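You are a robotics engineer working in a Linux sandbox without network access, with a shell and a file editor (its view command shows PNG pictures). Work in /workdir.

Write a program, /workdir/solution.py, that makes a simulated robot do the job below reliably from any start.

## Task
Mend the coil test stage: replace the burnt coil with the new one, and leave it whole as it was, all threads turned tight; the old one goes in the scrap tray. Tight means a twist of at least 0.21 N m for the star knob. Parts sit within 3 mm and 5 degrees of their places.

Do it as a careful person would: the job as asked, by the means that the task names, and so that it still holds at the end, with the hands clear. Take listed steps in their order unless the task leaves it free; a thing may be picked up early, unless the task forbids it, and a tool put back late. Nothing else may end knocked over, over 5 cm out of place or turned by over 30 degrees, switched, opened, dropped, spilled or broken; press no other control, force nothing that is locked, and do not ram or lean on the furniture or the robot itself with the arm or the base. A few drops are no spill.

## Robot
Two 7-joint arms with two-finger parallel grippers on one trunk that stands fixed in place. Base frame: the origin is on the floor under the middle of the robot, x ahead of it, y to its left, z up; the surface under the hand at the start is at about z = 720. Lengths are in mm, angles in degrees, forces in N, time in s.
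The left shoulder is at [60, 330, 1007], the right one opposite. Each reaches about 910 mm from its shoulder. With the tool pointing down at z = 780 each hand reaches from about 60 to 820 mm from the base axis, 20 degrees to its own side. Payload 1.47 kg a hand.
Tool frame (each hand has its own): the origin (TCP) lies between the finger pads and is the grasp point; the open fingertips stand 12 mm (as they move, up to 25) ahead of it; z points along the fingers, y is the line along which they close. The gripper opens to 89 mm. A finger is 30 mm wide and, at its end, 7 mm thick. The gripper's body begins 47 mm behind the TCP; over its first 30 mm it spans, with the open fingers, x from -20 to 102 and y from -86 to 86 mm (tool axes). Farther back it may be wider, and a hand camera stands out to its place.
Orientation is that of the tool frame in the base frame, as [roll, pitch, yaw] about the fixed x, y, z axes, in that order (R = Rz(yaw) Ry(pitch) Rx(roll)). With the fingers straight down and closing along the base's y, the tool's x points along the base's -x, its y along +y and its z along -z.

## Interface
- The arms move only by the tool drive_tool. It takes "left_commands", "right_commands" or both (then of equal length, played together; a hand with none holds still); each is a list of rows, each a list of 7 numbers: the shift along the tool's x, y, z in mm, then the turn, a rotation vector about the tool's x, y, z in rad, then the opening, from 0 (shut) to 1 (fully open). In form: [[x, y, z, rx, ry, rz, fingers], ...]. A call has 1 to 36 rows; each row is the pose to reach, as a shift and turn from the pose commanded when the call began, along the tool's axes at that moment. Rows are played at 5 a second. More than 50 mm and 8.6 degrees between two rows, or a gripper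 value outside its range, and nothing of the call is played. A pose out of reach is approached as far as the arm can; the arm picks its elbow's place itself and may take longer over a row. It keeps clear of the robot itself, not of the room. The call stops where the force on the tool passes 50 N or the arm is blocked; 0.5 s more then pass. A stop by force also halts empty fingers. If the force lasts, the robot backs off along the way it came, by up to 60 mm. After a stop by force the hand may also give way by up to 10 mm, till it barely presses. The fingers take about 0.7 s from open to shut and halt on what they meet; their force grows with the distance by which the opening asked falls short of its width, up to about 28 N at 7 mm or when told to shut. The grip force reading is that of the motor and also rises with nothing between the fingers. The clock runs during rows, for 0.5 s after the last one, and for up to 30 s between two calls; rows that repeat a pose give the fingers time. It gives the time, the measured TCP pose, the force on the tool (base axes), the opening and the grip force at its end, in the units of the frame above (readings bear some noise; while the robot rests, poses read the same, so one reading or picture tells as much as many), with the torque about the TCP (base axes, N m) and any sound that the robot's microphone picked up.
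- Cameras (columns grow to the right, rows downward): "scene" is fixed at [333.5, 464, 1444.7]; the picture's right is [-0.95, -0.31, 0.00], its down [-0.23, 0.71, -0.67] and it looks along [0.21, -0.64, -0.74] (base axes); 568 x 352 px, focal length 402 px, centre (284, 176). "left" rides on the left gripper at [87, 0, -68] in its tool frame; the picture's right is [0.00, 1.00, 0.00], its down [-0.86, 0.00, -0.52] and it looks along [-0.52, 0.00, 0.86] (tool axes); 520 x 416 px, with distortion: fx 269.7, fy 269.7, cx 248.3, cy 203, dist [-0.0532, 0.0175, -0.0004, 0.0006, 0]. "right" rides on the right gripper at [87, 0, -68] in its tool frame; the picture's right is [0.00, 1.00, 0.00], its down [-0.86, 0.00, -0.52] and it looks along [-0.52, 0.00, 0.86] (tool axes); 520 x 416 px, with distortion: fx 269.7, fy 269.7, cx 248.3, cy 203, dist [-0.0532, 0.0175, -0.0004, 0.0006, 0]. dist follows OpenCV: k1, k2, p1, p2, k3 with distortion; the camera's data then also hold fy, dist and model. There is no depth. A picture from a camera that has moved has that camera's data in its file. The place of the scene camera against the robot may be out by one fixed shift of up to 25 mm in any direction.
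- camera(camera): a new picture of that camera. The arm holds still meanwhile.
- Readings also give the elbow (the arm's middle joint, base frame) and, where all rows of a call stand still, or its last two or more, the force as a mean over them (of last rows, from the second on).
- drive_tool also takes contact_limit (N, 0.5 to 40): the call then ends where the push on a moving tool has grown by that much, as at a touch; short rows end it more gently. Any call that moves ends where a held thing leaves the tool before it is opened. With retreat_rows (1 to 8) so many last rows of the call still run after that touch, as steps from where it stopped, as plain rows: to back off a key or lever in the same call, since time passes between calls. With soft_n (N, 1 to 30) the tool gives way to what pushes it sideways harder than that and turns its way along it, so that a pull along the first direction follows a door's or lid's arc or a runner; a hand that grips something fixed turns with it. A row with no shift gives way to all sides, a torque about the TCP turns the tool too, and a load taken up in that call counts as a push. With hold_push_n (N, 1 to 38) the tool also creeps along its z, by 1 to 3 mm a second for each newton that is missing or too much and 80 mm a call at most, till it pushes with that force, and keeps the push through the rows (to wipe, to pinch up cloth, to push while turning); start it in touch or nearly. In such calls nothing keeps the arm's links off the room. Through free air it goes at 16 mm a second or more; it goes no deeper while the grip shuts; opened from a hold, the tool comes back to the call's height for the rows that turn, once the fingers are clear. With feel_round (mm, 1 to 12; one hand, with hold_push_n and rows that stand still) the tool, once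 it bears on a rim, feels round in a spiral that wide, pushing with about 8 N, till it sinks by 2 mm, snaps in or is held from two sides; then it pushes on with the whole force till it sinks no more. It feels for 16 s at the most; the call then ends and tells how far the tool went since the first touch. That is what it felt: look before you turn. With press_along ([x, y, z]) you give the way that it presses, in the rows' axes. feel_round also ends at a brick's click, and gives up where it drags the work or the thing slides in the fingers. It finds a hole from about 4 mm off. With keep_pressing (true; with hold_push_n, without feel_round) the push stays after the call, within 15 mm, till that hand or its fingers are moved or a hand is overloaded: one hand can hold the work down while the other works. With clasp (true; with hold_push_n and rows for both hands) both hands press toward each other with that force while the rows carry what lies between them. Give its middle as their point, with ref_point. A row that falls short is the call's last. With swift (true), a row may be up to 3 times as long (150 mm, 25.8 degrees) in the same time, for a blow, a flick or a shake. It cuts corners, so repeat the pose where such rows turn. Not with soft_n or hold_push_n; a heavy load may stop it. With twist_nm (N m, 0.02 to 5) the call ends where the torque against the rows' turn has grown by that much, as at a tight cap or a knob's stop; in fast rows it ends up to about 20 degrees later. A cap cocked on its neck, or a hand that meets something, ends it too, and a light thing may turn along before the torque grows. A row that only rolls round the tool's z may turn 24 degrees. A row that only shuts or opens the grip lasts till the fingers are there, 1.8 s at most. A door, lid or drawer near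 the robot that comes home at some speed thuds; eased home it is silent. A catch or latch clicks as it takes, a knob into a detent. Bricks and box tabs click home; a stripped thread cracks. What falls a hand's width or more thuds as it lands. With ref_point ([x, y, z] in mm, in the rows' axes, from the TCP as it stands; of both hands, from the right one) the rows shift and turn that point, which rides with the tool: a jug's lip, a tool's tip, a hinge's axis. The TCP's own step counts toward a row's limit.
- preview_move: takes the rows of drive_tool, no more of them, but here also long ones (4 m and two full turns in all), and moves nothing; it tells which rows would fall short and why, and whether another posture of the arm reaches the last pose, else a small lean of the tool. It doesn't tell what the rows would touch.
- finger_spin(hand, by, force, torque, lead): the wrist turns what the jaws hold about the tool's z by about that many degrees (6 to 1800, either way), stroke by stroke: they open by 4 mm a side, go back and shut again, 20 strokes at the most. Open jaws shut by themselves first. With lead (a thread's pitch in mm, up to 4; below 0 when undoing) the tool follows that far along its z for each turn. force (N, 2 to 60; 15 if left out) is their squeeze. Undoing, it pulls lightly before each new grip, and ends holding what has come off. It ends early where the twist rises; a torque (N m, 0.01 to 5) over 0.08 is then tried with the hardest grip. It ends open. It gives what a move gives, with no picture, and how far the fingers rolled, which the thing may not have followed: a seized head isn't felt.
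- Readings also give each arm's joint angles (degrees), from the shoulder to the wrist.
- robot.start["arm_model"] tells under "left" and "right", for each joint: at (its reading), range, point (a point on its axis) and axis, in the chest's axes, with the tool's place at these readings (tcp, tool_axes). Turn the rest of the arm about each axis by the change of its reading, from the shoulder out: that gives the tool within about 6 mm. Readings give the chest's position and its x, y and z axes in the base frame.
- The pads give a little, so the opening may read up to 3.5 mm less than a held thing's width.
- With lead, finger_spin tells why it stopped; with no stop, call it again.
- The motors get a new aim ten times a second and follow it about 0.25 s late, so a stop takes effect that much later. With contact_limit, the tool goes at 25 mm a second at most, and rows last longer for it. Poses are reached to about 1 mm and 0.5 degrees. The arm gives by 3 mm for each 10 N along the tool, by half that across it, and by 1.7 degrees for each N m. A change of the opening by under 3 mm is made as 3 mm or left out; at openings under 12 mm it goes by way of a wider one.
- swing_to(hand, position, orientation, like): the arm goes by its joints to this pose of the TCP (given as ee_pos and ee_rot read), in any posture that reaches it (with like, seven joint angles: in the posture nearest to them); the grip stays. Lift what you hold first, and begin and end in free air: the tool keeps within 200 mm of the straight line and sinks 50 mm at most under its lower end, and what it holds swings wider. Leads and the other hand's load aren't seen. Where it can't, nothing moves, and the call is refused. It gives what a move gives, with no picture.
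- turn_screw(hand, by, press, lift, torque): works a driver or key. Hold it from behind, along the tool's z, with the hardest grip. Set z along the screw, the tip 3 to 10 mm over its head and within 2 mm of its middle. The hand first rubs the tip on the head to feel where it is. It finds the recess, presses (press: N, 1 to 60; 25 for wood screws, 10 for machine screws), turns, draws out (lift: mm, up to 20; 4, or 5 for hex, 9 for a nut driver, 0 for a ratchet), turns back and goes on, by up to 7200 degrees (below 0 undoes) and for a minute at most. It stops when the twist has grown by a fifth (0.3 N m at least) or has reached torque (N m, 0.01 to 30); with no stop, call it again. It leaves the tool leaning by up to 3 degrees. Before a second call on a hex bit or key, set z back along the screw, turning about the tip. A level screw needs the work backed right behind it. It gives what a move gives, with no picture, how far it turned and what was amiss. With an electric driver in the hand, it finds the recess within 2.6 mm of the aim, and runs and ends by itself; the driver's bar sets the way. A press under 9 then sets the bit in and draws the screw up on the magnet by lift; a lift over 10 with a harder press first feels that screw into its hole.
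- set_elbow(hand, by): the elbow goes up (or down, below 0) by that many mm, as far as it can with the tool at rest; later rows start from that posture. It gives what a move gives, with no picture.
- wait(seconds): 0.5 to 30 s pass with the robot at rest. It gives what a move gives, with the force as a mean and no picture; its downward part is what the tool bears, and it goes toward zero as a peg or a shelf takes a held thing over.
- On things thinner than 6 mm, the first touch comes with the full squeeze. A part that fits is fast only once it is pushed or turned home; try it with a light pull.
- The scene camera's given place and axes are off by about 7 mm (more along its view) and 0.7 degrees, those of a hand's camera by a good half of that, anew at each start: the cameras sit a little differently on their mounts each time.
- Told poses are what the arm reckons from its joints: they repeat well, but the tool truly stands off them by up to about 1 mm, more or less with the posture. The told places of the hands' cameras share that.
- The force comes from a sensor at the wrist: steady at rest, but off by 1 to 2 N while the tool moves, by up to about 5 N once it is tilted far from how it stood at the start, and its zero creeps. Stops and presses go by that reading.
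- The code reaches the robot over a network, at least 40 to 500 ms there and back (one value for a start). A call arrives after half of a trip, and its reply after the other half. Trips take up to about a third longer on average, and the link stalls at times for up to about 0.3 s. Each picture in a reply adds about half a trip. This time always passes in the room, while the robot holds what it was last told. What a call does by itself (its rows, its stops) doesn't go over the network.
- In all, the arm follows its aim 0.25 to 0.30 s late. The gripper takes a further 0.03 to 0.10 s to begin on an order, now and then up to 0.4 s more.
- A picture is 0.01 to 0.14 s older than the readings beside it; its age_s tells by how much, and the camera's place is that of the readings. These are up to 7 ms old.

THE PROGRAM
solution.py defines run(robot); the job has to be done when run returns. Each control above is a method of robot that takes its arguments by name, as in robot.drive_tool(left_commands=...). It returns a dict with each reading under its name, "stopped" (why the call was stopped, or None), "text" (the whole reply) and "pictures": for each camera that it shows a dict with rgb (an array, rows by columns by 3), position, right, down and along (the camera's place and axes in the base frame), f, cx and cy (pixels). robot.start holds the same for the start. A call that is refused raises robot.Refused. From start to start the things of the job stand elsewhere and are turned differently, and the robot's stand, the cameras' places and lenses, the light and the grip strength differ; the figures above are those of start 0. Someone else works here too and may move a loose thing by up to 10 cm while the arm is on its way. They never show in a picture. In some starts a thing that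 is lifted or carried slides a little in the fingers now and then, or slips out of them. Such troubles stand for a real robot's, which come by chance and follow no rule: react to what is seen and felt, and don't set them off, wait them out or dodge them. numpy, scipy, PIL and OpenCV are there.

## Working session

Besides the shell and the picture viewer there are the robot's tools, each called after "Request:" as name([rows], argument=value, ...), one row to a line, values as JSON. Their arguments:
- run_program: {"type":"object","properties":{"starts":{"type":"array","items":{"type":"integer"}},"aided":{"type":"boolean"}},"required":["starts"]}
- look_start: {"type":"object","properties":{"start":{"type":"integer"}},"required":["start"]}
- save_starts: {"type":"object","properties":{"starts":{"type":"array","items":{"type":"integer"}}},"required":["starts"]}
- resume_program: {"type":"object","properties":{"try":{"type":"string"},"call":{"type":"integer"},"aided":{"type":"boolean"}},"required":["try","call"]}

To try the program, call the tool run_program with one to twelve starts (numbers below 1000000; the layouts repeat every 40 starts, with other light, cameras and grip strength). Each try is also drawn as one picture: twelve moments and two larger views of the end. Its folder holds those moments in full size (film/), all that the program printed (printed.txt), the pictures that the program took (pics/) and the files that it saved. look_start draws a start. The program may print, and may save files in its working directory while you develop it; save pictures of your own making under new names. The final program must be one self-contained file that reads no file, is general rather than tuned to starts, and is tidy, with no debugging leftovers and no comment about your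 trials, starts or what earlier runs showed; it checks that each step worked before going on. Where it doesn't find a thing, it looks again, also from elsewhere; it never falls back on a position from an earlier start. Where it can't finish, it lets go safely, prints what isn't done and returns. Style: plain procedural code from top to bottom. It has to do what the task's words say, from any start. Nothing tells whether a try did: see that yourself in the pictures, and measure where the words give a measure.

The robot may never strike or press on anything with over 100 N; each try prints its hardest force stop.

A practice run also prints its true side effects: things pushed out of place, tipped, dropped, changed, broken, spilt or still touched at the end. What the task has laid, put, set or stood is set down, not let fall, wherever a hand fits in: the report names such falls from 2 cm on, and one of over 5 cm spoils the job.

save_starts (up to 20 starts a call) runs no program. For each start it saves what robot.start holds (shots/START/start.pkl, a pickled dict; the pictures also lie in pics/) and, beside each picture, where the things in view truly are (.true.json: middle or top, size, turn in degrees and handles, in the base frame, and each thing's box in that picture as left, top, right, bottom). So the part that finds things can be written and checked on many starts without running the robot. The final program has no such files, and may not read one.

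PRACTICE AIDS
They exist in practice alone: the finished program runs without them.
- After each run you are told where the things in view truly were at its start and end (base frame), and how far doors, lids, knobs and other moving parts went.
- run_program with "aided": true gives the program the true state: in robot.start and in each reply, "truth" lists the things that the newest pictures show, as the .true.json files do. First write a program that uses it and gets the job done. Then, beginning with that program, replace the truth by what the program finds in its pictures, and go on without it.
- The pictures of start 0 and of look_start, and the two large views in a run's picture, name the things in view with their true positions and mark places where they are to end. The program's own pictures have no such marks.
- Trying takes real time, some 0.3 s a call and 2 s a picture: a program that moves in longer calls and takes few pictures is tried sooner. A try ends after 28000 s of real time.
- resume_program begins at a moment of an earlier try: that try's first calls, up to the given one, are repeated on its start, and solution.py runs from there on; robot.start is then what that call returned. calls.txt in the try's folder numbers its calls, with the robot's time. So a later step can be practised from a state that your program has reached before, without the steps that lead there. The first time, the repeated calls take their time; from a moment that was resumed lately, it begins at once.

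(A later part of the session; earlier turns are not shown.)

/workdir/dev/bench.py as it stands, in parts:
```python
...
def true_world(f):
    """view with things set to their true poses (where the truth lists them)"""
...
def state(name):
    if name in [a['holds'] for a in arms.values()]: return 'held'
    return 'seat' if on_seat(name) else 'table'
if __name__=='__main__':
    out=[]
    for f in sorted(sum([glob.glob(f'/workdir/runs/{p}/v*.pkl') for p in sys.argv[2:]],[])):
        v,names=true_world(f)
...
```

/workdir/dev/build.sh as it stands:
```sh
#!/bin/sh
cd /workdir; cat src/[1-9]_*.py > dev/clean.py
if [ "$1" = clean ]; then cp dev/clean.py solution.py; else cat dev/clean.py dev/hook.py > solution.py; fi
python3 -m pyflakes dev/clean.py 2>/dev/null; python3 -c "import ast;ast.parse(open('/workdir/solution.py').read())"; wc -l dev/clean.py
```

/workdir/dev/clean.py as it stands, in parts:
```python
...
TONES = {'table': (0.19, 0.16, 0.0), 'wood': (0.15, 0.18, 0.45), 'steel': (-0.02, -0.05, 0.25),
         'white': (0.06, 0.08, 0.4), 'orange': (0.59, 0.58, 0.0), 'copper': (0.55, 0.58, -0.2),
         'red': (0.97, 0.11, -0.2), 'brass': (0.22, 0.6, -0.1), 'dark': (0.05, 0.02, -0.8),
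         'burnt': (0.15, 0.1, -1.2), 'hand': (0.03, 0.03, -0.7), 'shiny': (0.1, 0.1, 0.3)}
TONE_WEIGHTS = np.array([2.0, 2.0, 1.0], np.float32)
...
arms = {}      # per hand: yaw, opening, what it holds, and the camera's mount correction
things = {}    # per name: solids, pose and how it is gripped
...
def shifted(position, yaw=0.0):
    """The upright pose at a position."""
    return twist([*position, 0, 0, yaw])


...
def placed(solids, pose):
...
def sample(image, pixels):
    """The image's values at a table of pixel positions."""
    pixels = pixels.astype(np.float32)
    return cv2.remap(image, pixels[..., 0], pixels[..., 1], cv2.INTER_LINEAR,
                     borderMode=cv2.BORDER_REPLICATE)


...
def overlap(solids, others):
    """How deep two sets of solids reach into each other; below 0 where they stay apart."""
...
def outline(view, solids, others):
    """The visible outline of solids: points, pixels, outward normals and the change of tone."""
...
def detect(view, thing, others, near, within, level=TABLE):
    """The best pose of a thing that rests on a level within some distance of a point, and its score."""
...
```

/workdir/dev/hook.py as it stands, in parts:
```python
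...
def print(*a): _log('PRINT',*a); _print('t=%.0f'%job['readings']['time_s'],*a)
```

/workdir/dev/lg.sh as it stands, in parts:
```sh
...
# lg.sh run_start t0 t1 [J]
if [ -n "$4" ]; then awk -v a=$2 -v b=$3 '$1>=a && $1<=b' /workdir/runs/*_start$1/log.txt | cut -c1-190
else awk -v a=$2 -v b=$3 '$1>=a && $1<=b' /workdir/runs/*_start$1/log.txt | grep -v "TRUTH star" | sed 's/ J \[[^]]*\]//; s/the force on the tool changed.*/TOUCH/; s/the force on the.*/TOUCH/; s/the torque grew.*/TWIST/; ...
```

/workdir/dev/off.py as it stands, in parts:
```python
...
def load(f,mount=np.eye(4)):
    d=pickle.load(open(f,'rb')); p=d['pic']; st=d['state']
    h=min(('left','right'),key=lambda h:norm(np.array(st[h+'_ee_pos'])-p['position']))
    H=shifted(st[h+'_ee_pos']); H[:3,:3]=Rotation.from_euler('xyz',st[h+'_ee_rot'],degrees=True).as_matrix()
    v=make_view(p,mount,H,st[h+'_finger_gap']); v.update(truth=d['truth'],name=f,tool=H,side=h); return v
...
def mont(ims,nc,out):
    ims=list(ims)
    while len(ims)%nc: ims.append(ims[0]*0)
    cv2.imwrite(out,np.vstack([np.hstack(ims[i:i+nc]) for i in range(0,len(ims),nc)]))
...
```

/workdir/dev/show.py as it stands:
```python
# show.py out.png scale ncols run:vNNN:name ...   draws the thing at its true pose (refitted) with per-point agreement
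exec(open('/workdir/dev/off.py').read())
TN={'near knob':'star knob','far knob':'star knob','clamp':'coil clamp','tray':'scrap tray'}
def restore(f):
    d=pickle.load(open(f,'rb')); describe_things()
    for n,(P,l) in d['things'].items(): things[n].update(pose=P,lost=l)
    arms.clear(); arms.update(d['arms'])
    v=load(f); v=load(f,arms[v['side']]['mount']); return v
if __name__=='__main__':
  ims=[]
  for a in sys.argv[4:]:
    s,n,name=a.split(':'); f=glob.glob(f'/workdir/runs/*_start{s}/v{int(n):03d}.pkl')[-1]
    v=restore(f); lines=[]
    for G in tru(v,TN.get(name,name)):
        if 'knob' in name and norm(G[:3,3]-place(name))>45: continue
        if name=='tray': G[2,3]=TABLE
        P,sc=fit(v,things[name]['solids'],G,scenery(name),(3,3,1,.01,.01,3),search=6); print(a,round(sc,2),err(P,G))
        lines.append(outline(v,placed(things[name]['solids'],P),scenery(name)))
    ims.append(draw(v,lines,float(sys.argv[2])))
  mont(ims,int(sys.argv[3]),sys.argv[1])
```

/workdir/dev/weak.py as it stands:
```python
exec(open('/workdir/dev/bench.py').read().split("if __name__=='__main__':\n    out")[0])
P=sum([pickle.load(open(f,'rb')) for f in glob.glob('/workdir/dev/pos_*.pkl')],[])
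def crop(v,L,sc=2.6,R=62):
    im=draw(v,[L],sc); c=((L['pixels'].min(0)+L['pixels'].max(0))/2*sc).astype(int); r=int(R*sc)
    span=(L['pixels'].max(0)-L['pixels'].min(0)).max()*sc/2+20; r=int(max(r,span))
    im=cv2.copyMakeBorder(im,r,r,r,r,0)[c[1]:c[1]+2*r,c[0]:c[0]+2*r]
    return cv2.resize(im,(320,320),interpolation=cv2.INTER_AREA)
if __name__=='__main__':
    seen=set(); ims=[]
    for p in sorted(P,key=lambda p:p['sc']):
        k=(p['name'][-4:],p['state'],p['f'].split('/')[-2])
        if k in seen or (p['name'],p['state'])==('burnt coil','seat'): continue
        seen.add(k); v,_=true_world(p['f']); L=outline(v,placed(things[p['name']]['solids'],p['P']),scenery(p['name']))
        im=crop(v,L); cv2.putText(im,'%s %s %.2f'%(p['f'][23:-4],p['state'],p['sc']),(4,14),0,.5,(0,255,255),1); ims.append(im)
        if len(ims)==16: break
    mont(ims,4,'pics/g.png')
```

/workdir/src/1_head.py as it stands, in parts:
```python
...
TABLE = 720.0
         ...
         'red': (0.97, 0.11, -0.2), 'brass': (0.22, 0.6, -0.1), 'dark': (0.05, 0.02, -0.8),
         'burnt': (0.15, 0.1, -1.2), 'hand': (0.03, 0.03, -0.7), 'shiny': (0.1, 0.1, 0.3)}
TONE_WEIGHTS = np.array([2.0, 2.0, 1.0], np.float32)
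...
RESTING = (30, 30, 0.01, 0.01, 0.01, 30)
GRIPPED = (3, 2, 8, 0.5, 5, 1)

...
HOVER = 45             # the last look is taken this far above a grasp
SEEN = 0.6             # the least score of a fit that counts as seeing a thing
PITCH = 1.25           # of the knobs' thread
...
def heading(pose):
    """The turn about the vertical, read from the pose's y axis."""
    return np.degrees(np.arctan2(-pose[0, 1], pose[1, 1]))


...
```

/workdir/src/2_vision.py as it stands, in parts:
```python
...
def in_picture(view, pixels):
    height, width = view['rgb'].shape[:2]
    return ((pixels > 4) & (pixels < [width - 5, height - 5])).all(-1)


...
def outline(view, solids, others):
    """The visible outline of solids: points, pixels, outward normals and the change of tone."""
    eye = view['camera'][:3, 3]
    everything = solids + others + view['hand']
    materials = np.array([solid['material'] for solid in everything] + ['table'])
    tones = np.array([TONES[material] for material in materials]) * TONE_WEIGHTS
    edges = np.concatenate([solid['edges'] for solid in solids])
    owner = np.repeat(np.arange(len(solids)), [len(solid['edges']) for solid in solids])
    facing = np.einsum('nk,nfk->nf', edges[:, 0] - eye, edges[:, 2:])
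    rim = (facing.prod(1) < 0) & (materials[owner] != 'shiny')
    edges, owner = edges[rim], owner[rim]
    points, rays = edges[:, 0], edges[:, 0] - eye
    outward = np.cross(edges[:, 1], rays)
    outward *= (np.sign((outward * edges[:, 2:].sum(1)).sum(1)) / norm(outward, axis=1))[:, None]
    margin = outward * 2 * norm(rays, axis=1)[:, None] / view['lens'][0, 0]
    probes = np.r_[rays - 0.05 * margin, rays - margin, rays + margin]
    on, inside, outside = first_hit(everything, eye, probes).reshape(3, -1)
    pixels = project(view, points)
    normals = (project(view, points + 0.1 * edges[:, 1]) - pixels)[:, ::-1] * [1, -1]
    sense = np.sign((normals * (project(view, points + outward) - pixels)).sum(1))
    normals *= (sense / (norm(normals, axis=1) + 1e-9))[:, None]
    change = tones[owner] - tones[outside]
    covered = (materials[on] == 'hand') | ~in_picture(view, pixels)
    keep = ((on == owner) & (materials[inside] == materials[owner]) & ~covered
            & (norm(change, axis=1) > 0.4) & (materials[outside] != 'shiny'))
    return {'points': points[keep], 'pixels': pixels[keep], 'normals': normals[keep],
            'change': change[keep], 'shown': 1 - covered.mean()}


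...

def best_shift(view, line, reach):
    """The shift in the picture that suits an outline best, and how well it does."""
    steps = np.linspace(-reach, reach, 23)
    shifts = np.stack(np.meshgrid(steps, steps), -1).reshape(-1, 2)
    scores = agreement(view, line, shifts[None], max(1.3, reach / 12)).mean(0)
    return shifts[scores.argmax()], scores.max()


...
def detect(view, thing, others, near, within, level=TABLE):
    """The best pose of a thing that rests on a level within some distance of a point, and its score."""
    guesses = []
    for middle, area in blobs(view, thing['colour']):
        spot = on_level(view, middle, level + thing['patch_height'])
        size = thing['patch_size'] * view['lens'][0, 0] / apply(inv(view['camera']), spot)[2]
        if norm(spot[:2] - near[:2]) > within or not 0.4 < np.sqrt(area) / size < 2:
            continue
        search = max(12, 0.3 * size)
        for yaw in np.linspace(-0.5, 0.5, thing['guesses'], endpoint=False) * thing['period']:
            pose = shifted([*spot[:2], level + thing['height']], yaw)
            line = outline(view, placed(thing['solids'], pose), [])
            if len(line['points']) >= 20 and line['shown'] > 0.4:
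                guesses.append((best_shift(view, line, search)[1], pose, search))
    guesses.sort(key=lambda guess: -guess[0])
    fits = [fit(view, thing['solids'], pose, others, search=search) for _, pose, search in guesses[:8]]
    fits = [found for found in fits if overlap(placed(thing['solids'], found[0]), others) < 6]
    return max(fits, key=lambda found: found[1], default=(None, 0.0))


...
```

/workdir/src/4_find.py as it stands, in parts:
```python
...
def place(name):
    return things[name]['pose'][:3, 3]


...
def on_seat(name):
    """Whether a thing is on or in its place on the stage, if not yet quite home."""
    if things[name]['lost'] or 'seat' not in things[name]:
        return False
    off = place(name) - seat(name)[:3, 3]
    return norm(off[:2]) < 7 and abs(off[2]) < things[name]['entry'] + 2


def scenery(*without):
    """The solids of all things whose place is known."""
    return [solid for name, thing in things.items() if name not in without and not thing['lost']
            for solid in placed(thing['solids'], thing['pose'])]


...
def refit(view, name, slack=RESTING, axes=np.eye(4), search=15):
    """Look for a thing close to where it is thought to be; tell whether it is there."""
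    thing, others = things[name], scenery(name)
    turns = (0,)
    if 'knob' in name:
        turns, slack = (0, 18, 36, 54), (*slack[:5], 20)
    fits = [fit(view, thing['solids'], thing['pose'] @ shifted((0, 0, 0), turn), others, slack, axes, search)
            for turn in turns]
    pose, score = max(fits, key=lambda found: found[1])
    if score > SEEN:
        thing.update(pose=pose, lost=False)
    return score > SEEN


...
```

View /workdir/pics/g.png

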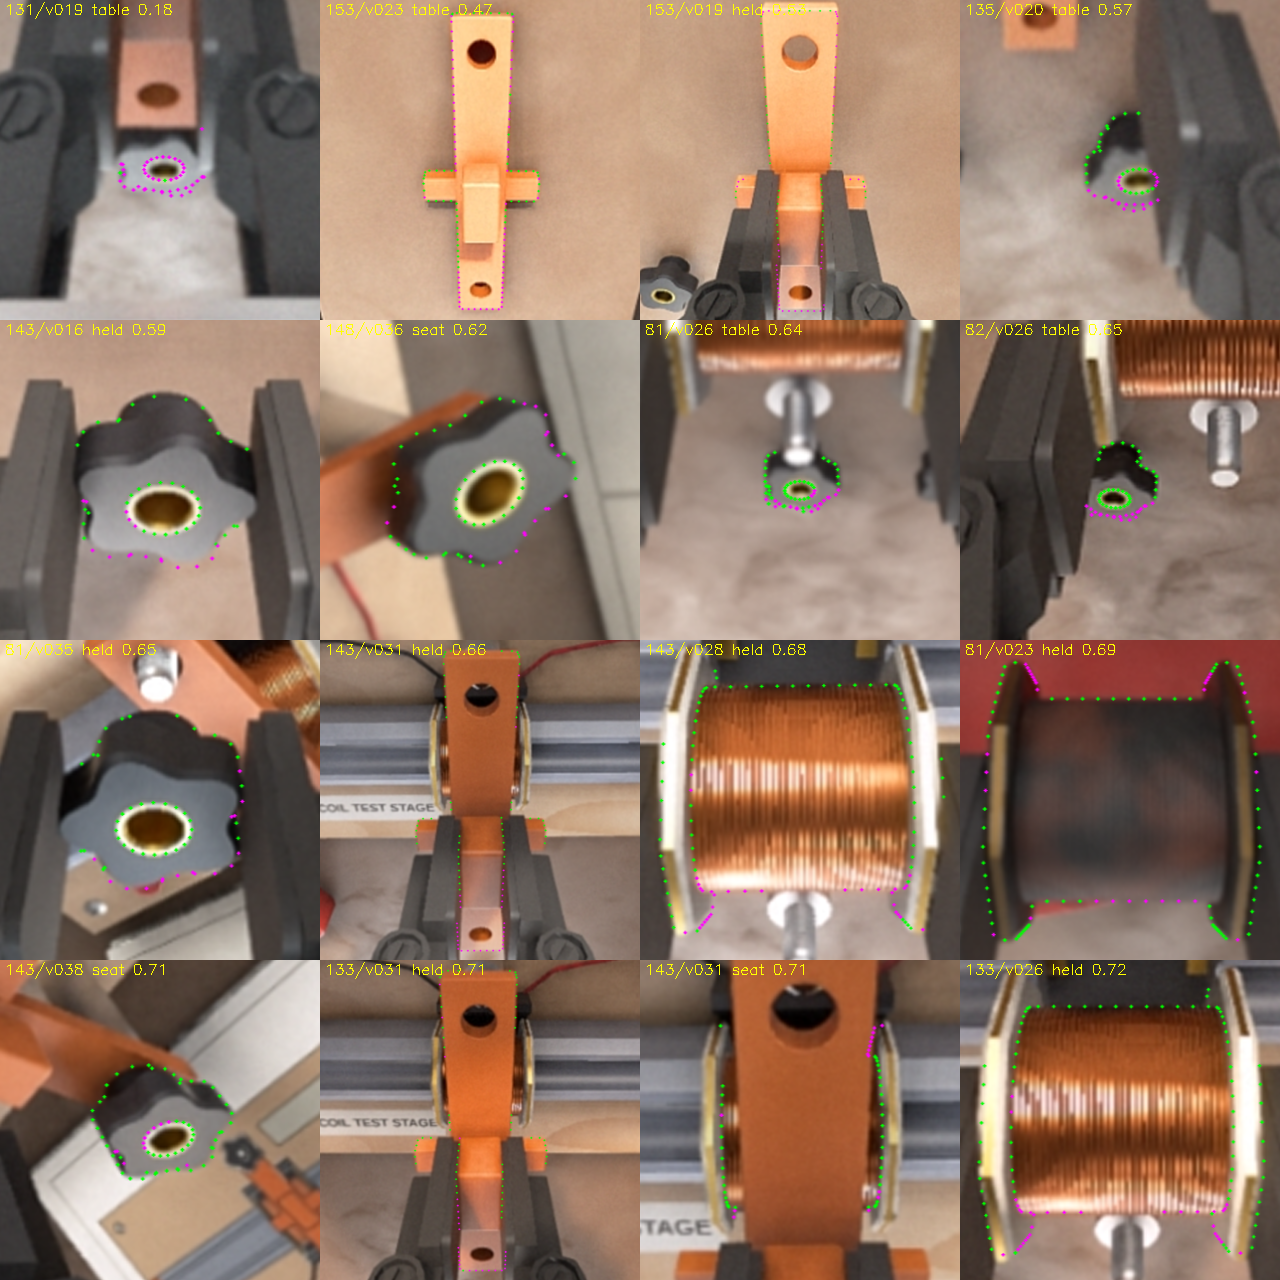

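```bash
cd /workdir; export OMP_NUM_THREADS=1 OPENBLAS_NUM_THREADS=1; cat > dev/neg.py <<'E'
exec(open('/workdir/dev/bench.py').read().split("if __name__=='__main__':\n    out")[0])
TONES['burnt']=(0.1,0.06,-0.9)
def make(thr,c0,c1,ori,span0=1.3):
    def agreement(view,line,shifts,span=span0):
        pixels,across=line['pixels'][:,None]+shifts,span*line['normals'][:,None]
        d=lambda o:(sample(view['tone'],pixels-o)-sample(view['tone'],pixels+o))*TONE_WEIGHTS
        seen=d(across); n=norm(seen,axis=2)+1e-6
        cos=np.einsum('nsk,nk->ns',seen,line['change'])/norm(line['change'],axis=1)[:,None]/n
        a=np.clip(n/thr,0,1)*np.clip((cos-c0)/(c1-c0),0,1)
        if ori: a*=np.clip(ori*(1-norm(d(across[...,::-1]*[1,-1]),axis=2)/n),0,1)
        return a
    return agreement
def score(v,L,ag): return ag(v,L,np.array([-0.6,0,0.6])[None,:,None]*L['normals'][:,None]).max(1).mean()
if __name__=='__main__':
    agreement=make(0.3,-0.1,0.5,2.0,1.5)
    fs=sorted(glob.glob('/workdir/runs/01[23]_*/v*.pkl'))[int(sys.argv[1])::10]; out=[]
    for f in fs:
        v,names=true_world(f)
        if not names or not arms[v['side']]['calibrated'] or any(a['holds'] for a in arms.values()): continue
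        for n in ('new coil','burnt coil','clamp','near knob','tray'):
            th=things[n]; o=scenery(n); found=[]
            real=[shifted(t['centre'],t['yaw']+90) for t in v['truth'] if t['name']==TN.get(n,n)]
            _fit=fit
            def fit(*a,**k):
                r=_fit(*a,**k); found.append(r); return r
            detect(v,th,o,np.array([550.,0]),600); fit=_fit
            for P,sc in found:
                if sc>0.25 and overlap(placed(th['solids'],P),o)<6:
                    dd=min([norm((P-G)[:2,3]) for G in real],default=999)
                    if dd>12 or (n!='near knob' and abs(err(P,real[0],th['period'])[1])>15): out.append(dict(f=f,name=n,P=P,sc=sc,dd=dd))
    pickle.dump(out,open(f'/workdir/dev/neg_{sys.argv[1]}.pkl','wb')); print(len(fs),len(out))
E
time (for k in 0 1 2; do python3 dev/neg.py $k; done & for k in 5 6 7; do python3 dev/neg.py $k; done; wait)
cat > dev/cmp.py <<'E'
exec(open('/workdir/dev/neg.py').read().split("if __name__=='__main__':\n    agreement")[0])
P=sum([pickle.load(open(f,'rb')) for f in glob.glob('/workdir/dev/pos_*.pkl')],[])
N=sum([pickle.load(open(f,'rb')) for f in glob.glob('/workdir/dev/neg_*.pkl')],[])
V={'old':agreement}
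for a in eval(sys.argv[1]): V[str(a)]=make(*a)
R={}; last=None
for p in sorted(P+N,key=lambda p:p['f']):
    if p['f']!=last: v,_=true_world(p['f']); last=p['f']
    L=outline(v,placed(things[p['name']]['solids'],p['P']),scenery(p['name']))
    if len(L['points'])<20: continue
    p['s']=[score(v,L,ag) for ag in V.values()]
    R.setdefault((p['name'].replace('near ','').replace('far ',''),p.get('state','~neg far' if p.get('dd',0)>40 else '~neg near')),[]).append(p)
print(' '*28,*['%-22s'%k.replace(' ','') for k in V])
for k,r in sorted(R.items()):
    s=np.array([p['s'] for p in r]); q=[100,97,80] if k[1][0]=='~' else [0,5,50]
    print('%-24s%4d'%(' '.join(k),len(r)),*['%.2f %.2f %.2f        '%tuple(np.percentile(s[:,i],q)) for i in range(len(V))])
pickle.dump(R,open('/workdir/dev/R.pkl','wb'))
E
python3 dev/cmp.py "[(0.3,-0.1,0.5,2,1.5),(0.3,0,0.5,0,1.5),(0.2,-0.1,0.4,2,1.5),(0.3,-0.1,0.5,2,2.2),(0.3,-0.5,0.3,1.6,1.8)]"
```

```text
48 108
49 155
48 174
49 172
48 161
48 121
                             old                    (0.3,-0.1,0.5,2,1.5)   (0.3,0,0.5,0,1.5)      (0.2,-0.1,0.4,2,1.5)   (0.3,-0.1,0.5,2,2.2)   (0.3,-0.5,0.3,1.6,1.8)
burnt coil held           19 0.63 0.71 0.84         0.84 0.87 0.92         0.84 0.89 0.97         0.87 0.88 0.93         0.87 0.87 0.93         0.88 0.88 0.95        
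burnt coil seat           42 0.42 0.54 0.87         0.43 0.60 0.87         0.61 0.74 0.97         0.46 0.64 0.88         0.45 0.63 0.87         0.45 0.59 0.87        
burnt coil table          10 0.71 0.72 0.76         0.87 0.88 0.93         0.90 0.91 0.98         0.89 0.90 0.94         0.89 0.90 0.94         0.91 0.92 0.94        
burnt coil ~neg far      183 0.60 0.56 0.45         0.65 0.58 0.49         0.82 0.75 0.56         0.69 0.62 0.52         0.67 0.61 0.50         0.66 0.58 0.50        
burnt coil ~neg near      58 0.79 0.76 0.53         0.86 0.83 0.58         0.92 0.89 0.73         0.88 0.87 0.62         0.89 0.87 0.62         0.86 0.85 0.59        
clamp held                28 0.53 0.61 0.81         0.78 0.86 0.95         0.80 0.87 0.96         0.83 0.89 0.96         0.82 0.88 0.96         0.84 0.91 0.96        
clamp seat                76 0.74 0.83 0.95         0.84 0.91 0.96         0.87 0.95 0.99         0.86 0.92 0.97         0.87 0.93 0.97         0.91 0.92 0.96        
clamp table               48 0.47 0.50 0.85         0.69 0.77 0.98         0.73 0.78 1.00         0.71 0.79 0.98         0.73 0.82 0.98         0.80 0.88 0.98        
clamp ~neg far            75 0.88 0.82 0.53         0.91 0.88 0.61         0.94 0.92 0.68         0.94 0.90 0.63         0.93 0.86 0.62         0.91 0.87 0.61        
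clamp ~neg near           53 0.62 0.61 0.42         0.74 0.68 0.45         0.79 0.76 0.54         0.77 0.70 0.48         0.77 0.71 0.46         0.76 0.68 0.46        
knob held                 46 0.59 0.75 0.95         0.74 0.81 0.92         0.79 0.87 0.99         0.76 0.82 0.93         0.71 0.80 0.90         0.75 0.81 0.90        
knob seat                 63 0.62 0.73 0.97         0.75 0.80 0.97         0.78 0.86 1.00         0.78 0.81 0.97         0.75 0.80 0.96         0.78 0.87 0.95        
knob table               126 0.18 0.70 0.97         0.40 0.77 0.97         0.40 0.83 1.00         0.53 0.85 0.98         0.42 0.80 0.97         0.53 0.77 0.96        
knob ~neg far            186 0.98 0.63 0.50         0.87 0.63 0.47         1.00 0.76 0.63         0.87 0.65 0.50         0.85 0.66 0.48         0.82 0.66 0.49        
knob ~neg near             2 0.33 0.32 0.30         0.37 0.37 0.35         0.58 0.57 0.54         0.42 0.41 0.41         0.37 0.37 0.36         0.39 0.38 0.37        
new coil held             10 0.68 0.70 0.78         0.71 0.71 0.84         0.73 0.74 0.85         0.72 0.73 0.87         0.71 0.71 0.85         0.71 0.72 0.87        
new coil seat             20 0.71 0.85 0.94         0.73 0.84 0.94         0.80 0.92 0.99         0.73 0.84 0.94         0.73 0.82 0.93         0.73 0.82 0.93        
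new coil table            24 0.83 0.89 0.95         0.83 0.85 0.94         0.87 0.89 0.96         0.86 0.87 0.95         0.76 0.85 0.93         0.84 0.85 0.94        
new coil ~neg far         77 0.72 0.48 0.36         0.68 0.45 0.37         0.83 0.57 0.44         0.73 0.47 0.39         0.75 0.46 0.38         0.66 0.46 0.39        
new coil ~neg near       144 0.67 0.59 0.47         0.66 0.55 0.46         0.79 0.66 0.55         0.69 0.59 0.48         0.66 0.56 0.47         0.62 0.56 0.46        
tray table                30 0.82 0.83 0.91         0.89 0.90 0.95         0.92 0.92 0.97         0.89 0.91 0.96         0.91 0.93 0.97         0.90 0.90 0.96        
tray ~neg far              2 0.27 0.27 0.27         0.33 0.33 0.32         0.37 0.36 0.36         0.38 0.38 0.37         0.34 0.34 0.34         0.33 0.33 0.33        
tray ~neg near           111 0.60 0.51 0.40         0.73 0.68 0.50         0.76 0.72 0.59         0.80 0.73 0.55         0.78 0.73 0.55         0.77 0.72 0.53        
real	1m28.137s
user	2m53.557s
sys	0m0.485s
```

```bash
cd /workdir; export OMP_NUM_THREADS=1 OPENBLAS_NUM_THREADS=1; cat > dev/weak2.py <<'E'
exec(open('/workdir/dev/neg.py').read().split("if __name__=='__main__':\n    agreement")[0])
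agreement=make(0.3,-0.5,0.3,1.6,1.8)
exec("def crop"+open('/workdir/dev/weak.py').read().split("def crop")[1].split("if __name__")[0])
R=pickle.load(open('/workdir/dev/R.pkl','rb')); ims=[]; seen=set()
L_=sorted([p for k in R if k[1][0]=='~' for p in R[k]],key=lambda p:-p['s'][-1])
for p in L_:
    k=(p['name'],p['f'])
    if k in seen or sum(s[0]==p['name'] for s in seen)>=4: continue
    seen.add(k); v,_=true_world(p['f']); L=outline(v,placed(things[p['name']]['solids'],p['P']),scenery(p['name']))
    im=crop(v,L); cv2.putText(im,'%s %s %.2f n%d sh%.2f'%(p['f'][23:-4],p['name'][:5],p['s'][-1],len(L['points']),L['shown']),(4,14),0,.45,(0,255,255),1); ims.append(im)
    if len(ims)==12: break
for p in sorted(R[('burnt coil','seat')],key=lambda p:p['s'][-1])[:8:2]:
    v,_=true_world(p['f']); L=outline(v,placed(things[p['name']]['solids'],p['P']),scenery(p['name']))
    im=crop(v,L); cv2.putText(im,'%s POS %.2f n%d sh%.2f'%(p['f'][23:-4],p['s'][-1],len(L['points']),L['shown']),(4,14),0,.45,(0,255,255),1); ims.append(im)
mont(ims,4,'pics/g.png')
E
python3 dev/weak2.py
```

```text
(no output)
```

View /workdir/pics/g.png

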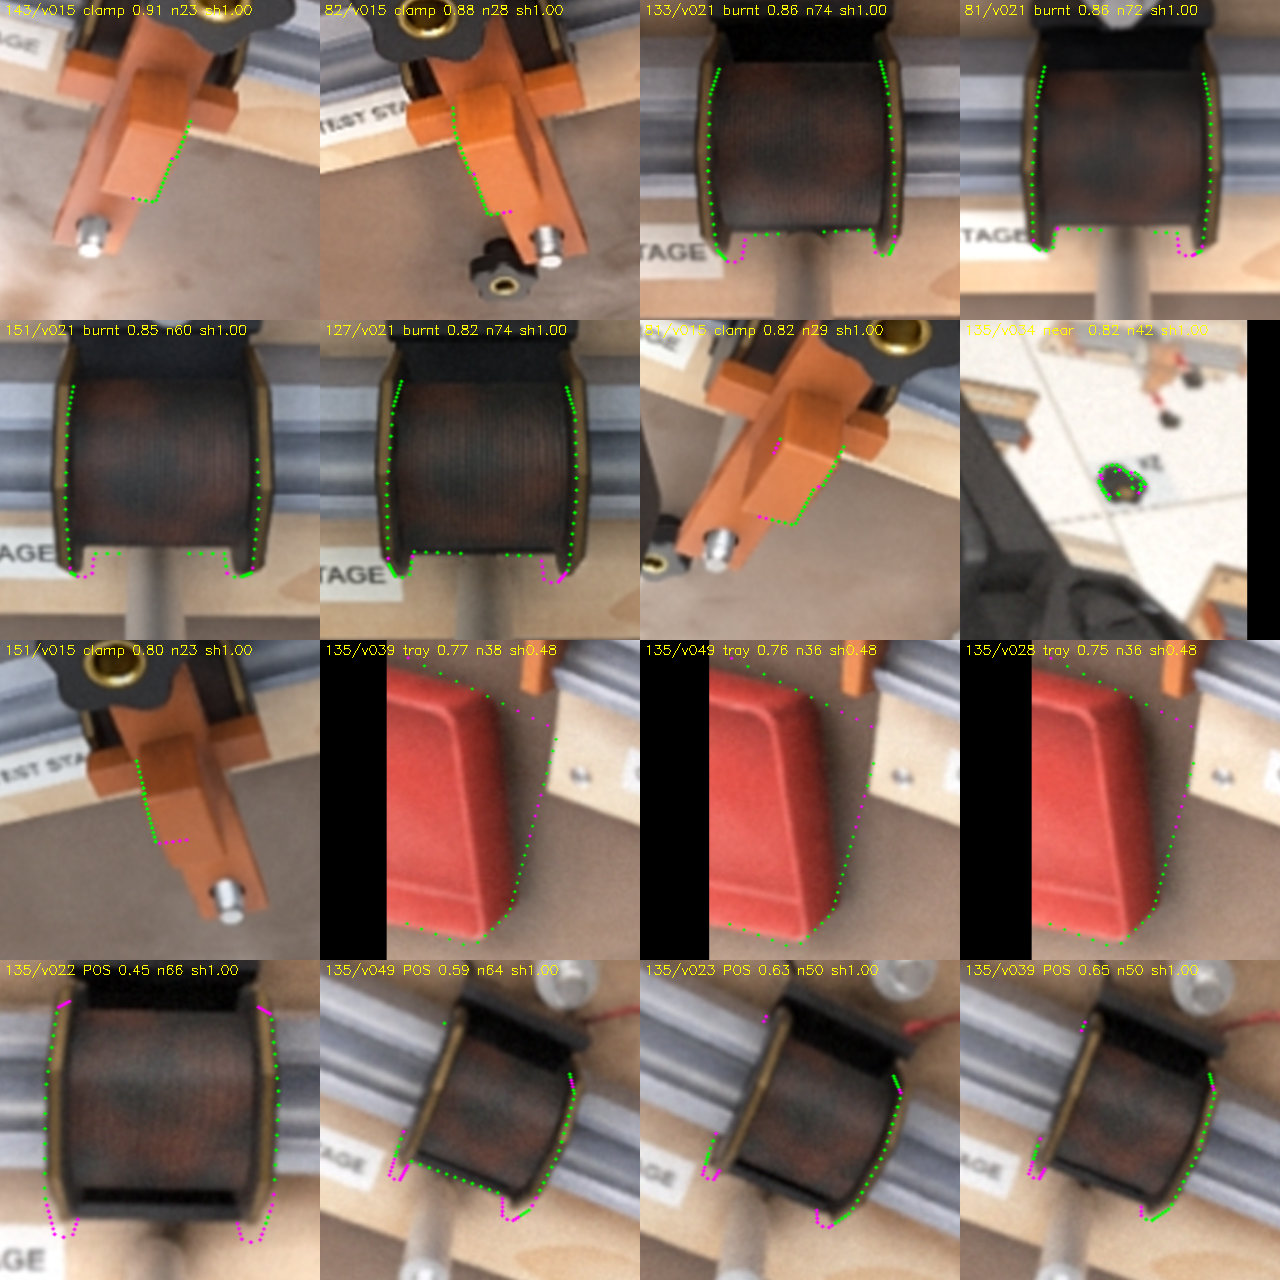

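```bash
cd /workdir; python3 - <<'E'
p='src/1_head.py'; s=open(p).read()
s=s.replace("'burnt': (0.15, 0.1, -1.2)","'burnt': (0.1, 0.06, -0.9)")
s=s.replace("SEEN = 0.6  ","SEEN = 0.65 ")
open(p,'w').write(s)
p='src/2_vision.py'; s=open(p).read()
a=s.index("def agreement"); b=s.index("def best_shift")
s=s[:a]+'''def agreement(view, line, shifts, span=1.8):
    """From 0 to 1: how well an edge runs along the shifted outline, with about the due change of tone."""
    pixels, out = line['pixels'][:, None] + shifts, span * line['normals'][:, None]
    across, along = [(sample(view['tone'], pixels - way) - sample(view['tone'], pixels + way)) * TONE_WEIGHTS
                     for way in (out, out[..., ::-1] * [1, -1])]
    size = norm(across, axis=2) + 1e-6
    alike = np.einsum('nsk,nk->ns', across, line['change']) / size / norm(line['change'], axis=1)[:, None]
    factors = size / 0.3, 1.6 * (1 - norm(along, axis=2) / size), (alike + 0.5) / 0.8
    return np.clip(factors, 0, 1).prod(0)


'''+s[b:]
s=s.replace("max(1.3, reach / 12)","max(1.8, reach / 12)")
s=s.replace("""    covered = (materials[on] == 'hand') | ~in_picture(view, pixels)
""","""    covered = (on >= len(solids)) | ~in_picture(view, pixels)
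""")
s=s.replace("""if len(line['points']) >= 20 and line['shown'] > 0.4:""","""if len(line['points']) >= 20 and line['shown'] > 0.5:""")
open(p,'w').write(s)
p='src/4_find.py'; s=open(p).read()
s=s.replace("""    turns = (0,)
    if 'knob' in name:""","""    turns = (0,)
    if slack == RESTING and on_seat(name):
        slack = SEATED
    if 'knob' in name:""")
open(p,'w').write(s)
p='src/1_head.py'; s=open(p).read()
s=s.replace("GRIPPED = ","SEATED = (2, 2, 0.01, 0.01, 0.01, 2)\nGRIPPED = ")
open(p,'w').write(s)
E
export OMP_NUM_THREADS=1 OPENBLAS_NUM_THREADS=1; dev/build.sh; cat > dev/replay.py <<'E'
# replays every logged refit/spot of the given runs with the current code, from the logged state
exec(open('/workdir/dev/bench.py').read().split("if __name__=='__main__':\n    out")[0])
import re
rows=[]
for d in sorted(sum([glob.glob(f'/workdir/runs/{p}') for p in sys.argv[1:]],[])):
    L=open(d+'/log.txt').read().split('\n'); looks={}
    for l in L:
        m=re.match(r'\s*([\d.]+) LOOK v(\d+)',l)
        if m: looks[m[1]]=m[2]
    for l in L:
        m=re.match(r'\s*([\d.]+)   SEE (\w+) (.*?) (True|False) ([\d.]+)',l)
        if not m or m[1] not in looks or float(m[1])<20 or m[2]!='refit': continue
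        v=restore(f'{d}/v{looks[m[1]]}.pkl'); name=m[3]; h=v['side']; th=things[name]
        T=[t for t in v['truth'] if t['name']==TN.get(name,name)]
        if not T: continue
        t=min(T,key=lambda t:norm(np.array(t['centre'])-place(name))); G=shifted(t['centre'],t['yaw']+(0 if 'knob' in name else 90))
        if name=='tray': G[2,3]=TABLE
        there=norm(G[:3,3]-place(name))<12 and ('knob' in name or abs(err(th['pose'],G,th['period'])[1])<10)
        sc=[]; _f=fit
        def fit(*a,**k):
            r=_f(*a,**k); sc.append(r[1]); return r
        if arms[h]['holds']==name:
            th['pose']=v['tool']@arms[h]['in_hand']; refit(v,name,GRIPPED,shifted((0,0,0),heading(v['tool'])),search=24)
        else: refit(v,name)
        fit=_f; e=err(th['pose'],G,th['period'])
        rows.append((name.replace('near ','').replace('far ',''),state(name) if there else 'absent',max(sc),norm(e[0][:2]),abs(e[0][2]),abs(e[1]),d[14:]+'/'+looks[m[1]]))
G={}
for r in rows: G.setdefault(r[:2],[]).append(r)
for k,r in sorted(G.items()):
    a=np.array([x[2:6] for x in r]); w=(max if k[1]=='absent' else min)(r,key=lambda x:x[2])
    print('%-20s n%3d score'%(' '.join(k),len(r)),np.percentile(a[:,0],[0,10,50,100]).round(2),'err xy,z,yaw max',a[:,1:].max(0).round(1),w[-1])
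E
python3 dev/replay.py '01[23]_*'
```

```text
1196 dev/clean.py
burnt coil absent    n 11 score [0.21 0.27 0.47 0.97] err xy,z,yaw max [18.7 16.  89.8] 013_start143/022
burnt coil held      n 19 score [0.86 0.87 0.95 0.97] err xy,z,yaw max [1.9 1.2 0.8] 013_start131/023
burnt coil seat      n 14 score [0.87 0.93 0.97 1.  ] err xy,z,yaw max [3.5 4.  1.9] 013_start135/054
burnt coil table     n 10 score [0.91 0.92 0.93 0.95] err xy,z,yaw max [2.1 0.  0.8] 012_start82/024
clamp absent         n  6 score [0.29 0.48 0.69 0.7 ] err xy,z,yaw max [52.7 12.   1.3] 013_start153/029
clamp held           n 28 score [0.89 0.92 0.96 0.99] err xy,z,yaw max [1.5 1.3 0.7] 013_start153/019
clamp seat           n 22 score [0.97 0.97 0.98 0.99] err xy,z,yaw max [1.6 0.  0.5] 013_start148/018
clamp table          n 29 score [0.88 0.96 0.99 1.  ] err xy,z,yaw max [3.6 4.  0.8] 013_start153/038
knob absent          n  1 score [0.05 0.05 0.05 0.05] err xy,z,yaw max [75.9  0.   0.6] 013_start127/035
knob held            n 46 score [0.77 0.84 0.91 0.98] err xy,z,yaw max [1.8 1.8 6.1] 013_start143/016
knob seat            n 46 score [0.82 0.93 0.97 0.99] err xy,z,yaw max [1.3 0.  2.3] 012_start81/033
knob table           n 47 score [0.92 0.95 0.97 0.99] err xy,z,yaw max [2. 0. 2.] 013_start133/033
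new coil held        n 10 score [0.76 0.82 0.85 0.89] err xy,z,yaw max [2.  1.1 0.4] 013_start143/028
new coil seat        n 10 score [0.91 0.94 0.96 0.98] err xy,z,yaw max [2.  0.  1.3] 013_start151/027
new coil table       n 11 score [0.84 0.87 0.91 0.94] err xy,z,yaw max [1.6 0.  0.7] 013_start151/025
tray table           n 10 score [0.91 0.92 0.95 0.97] err xy,z,yaw max [4.3 0.  0.9] 013_start127/022
```

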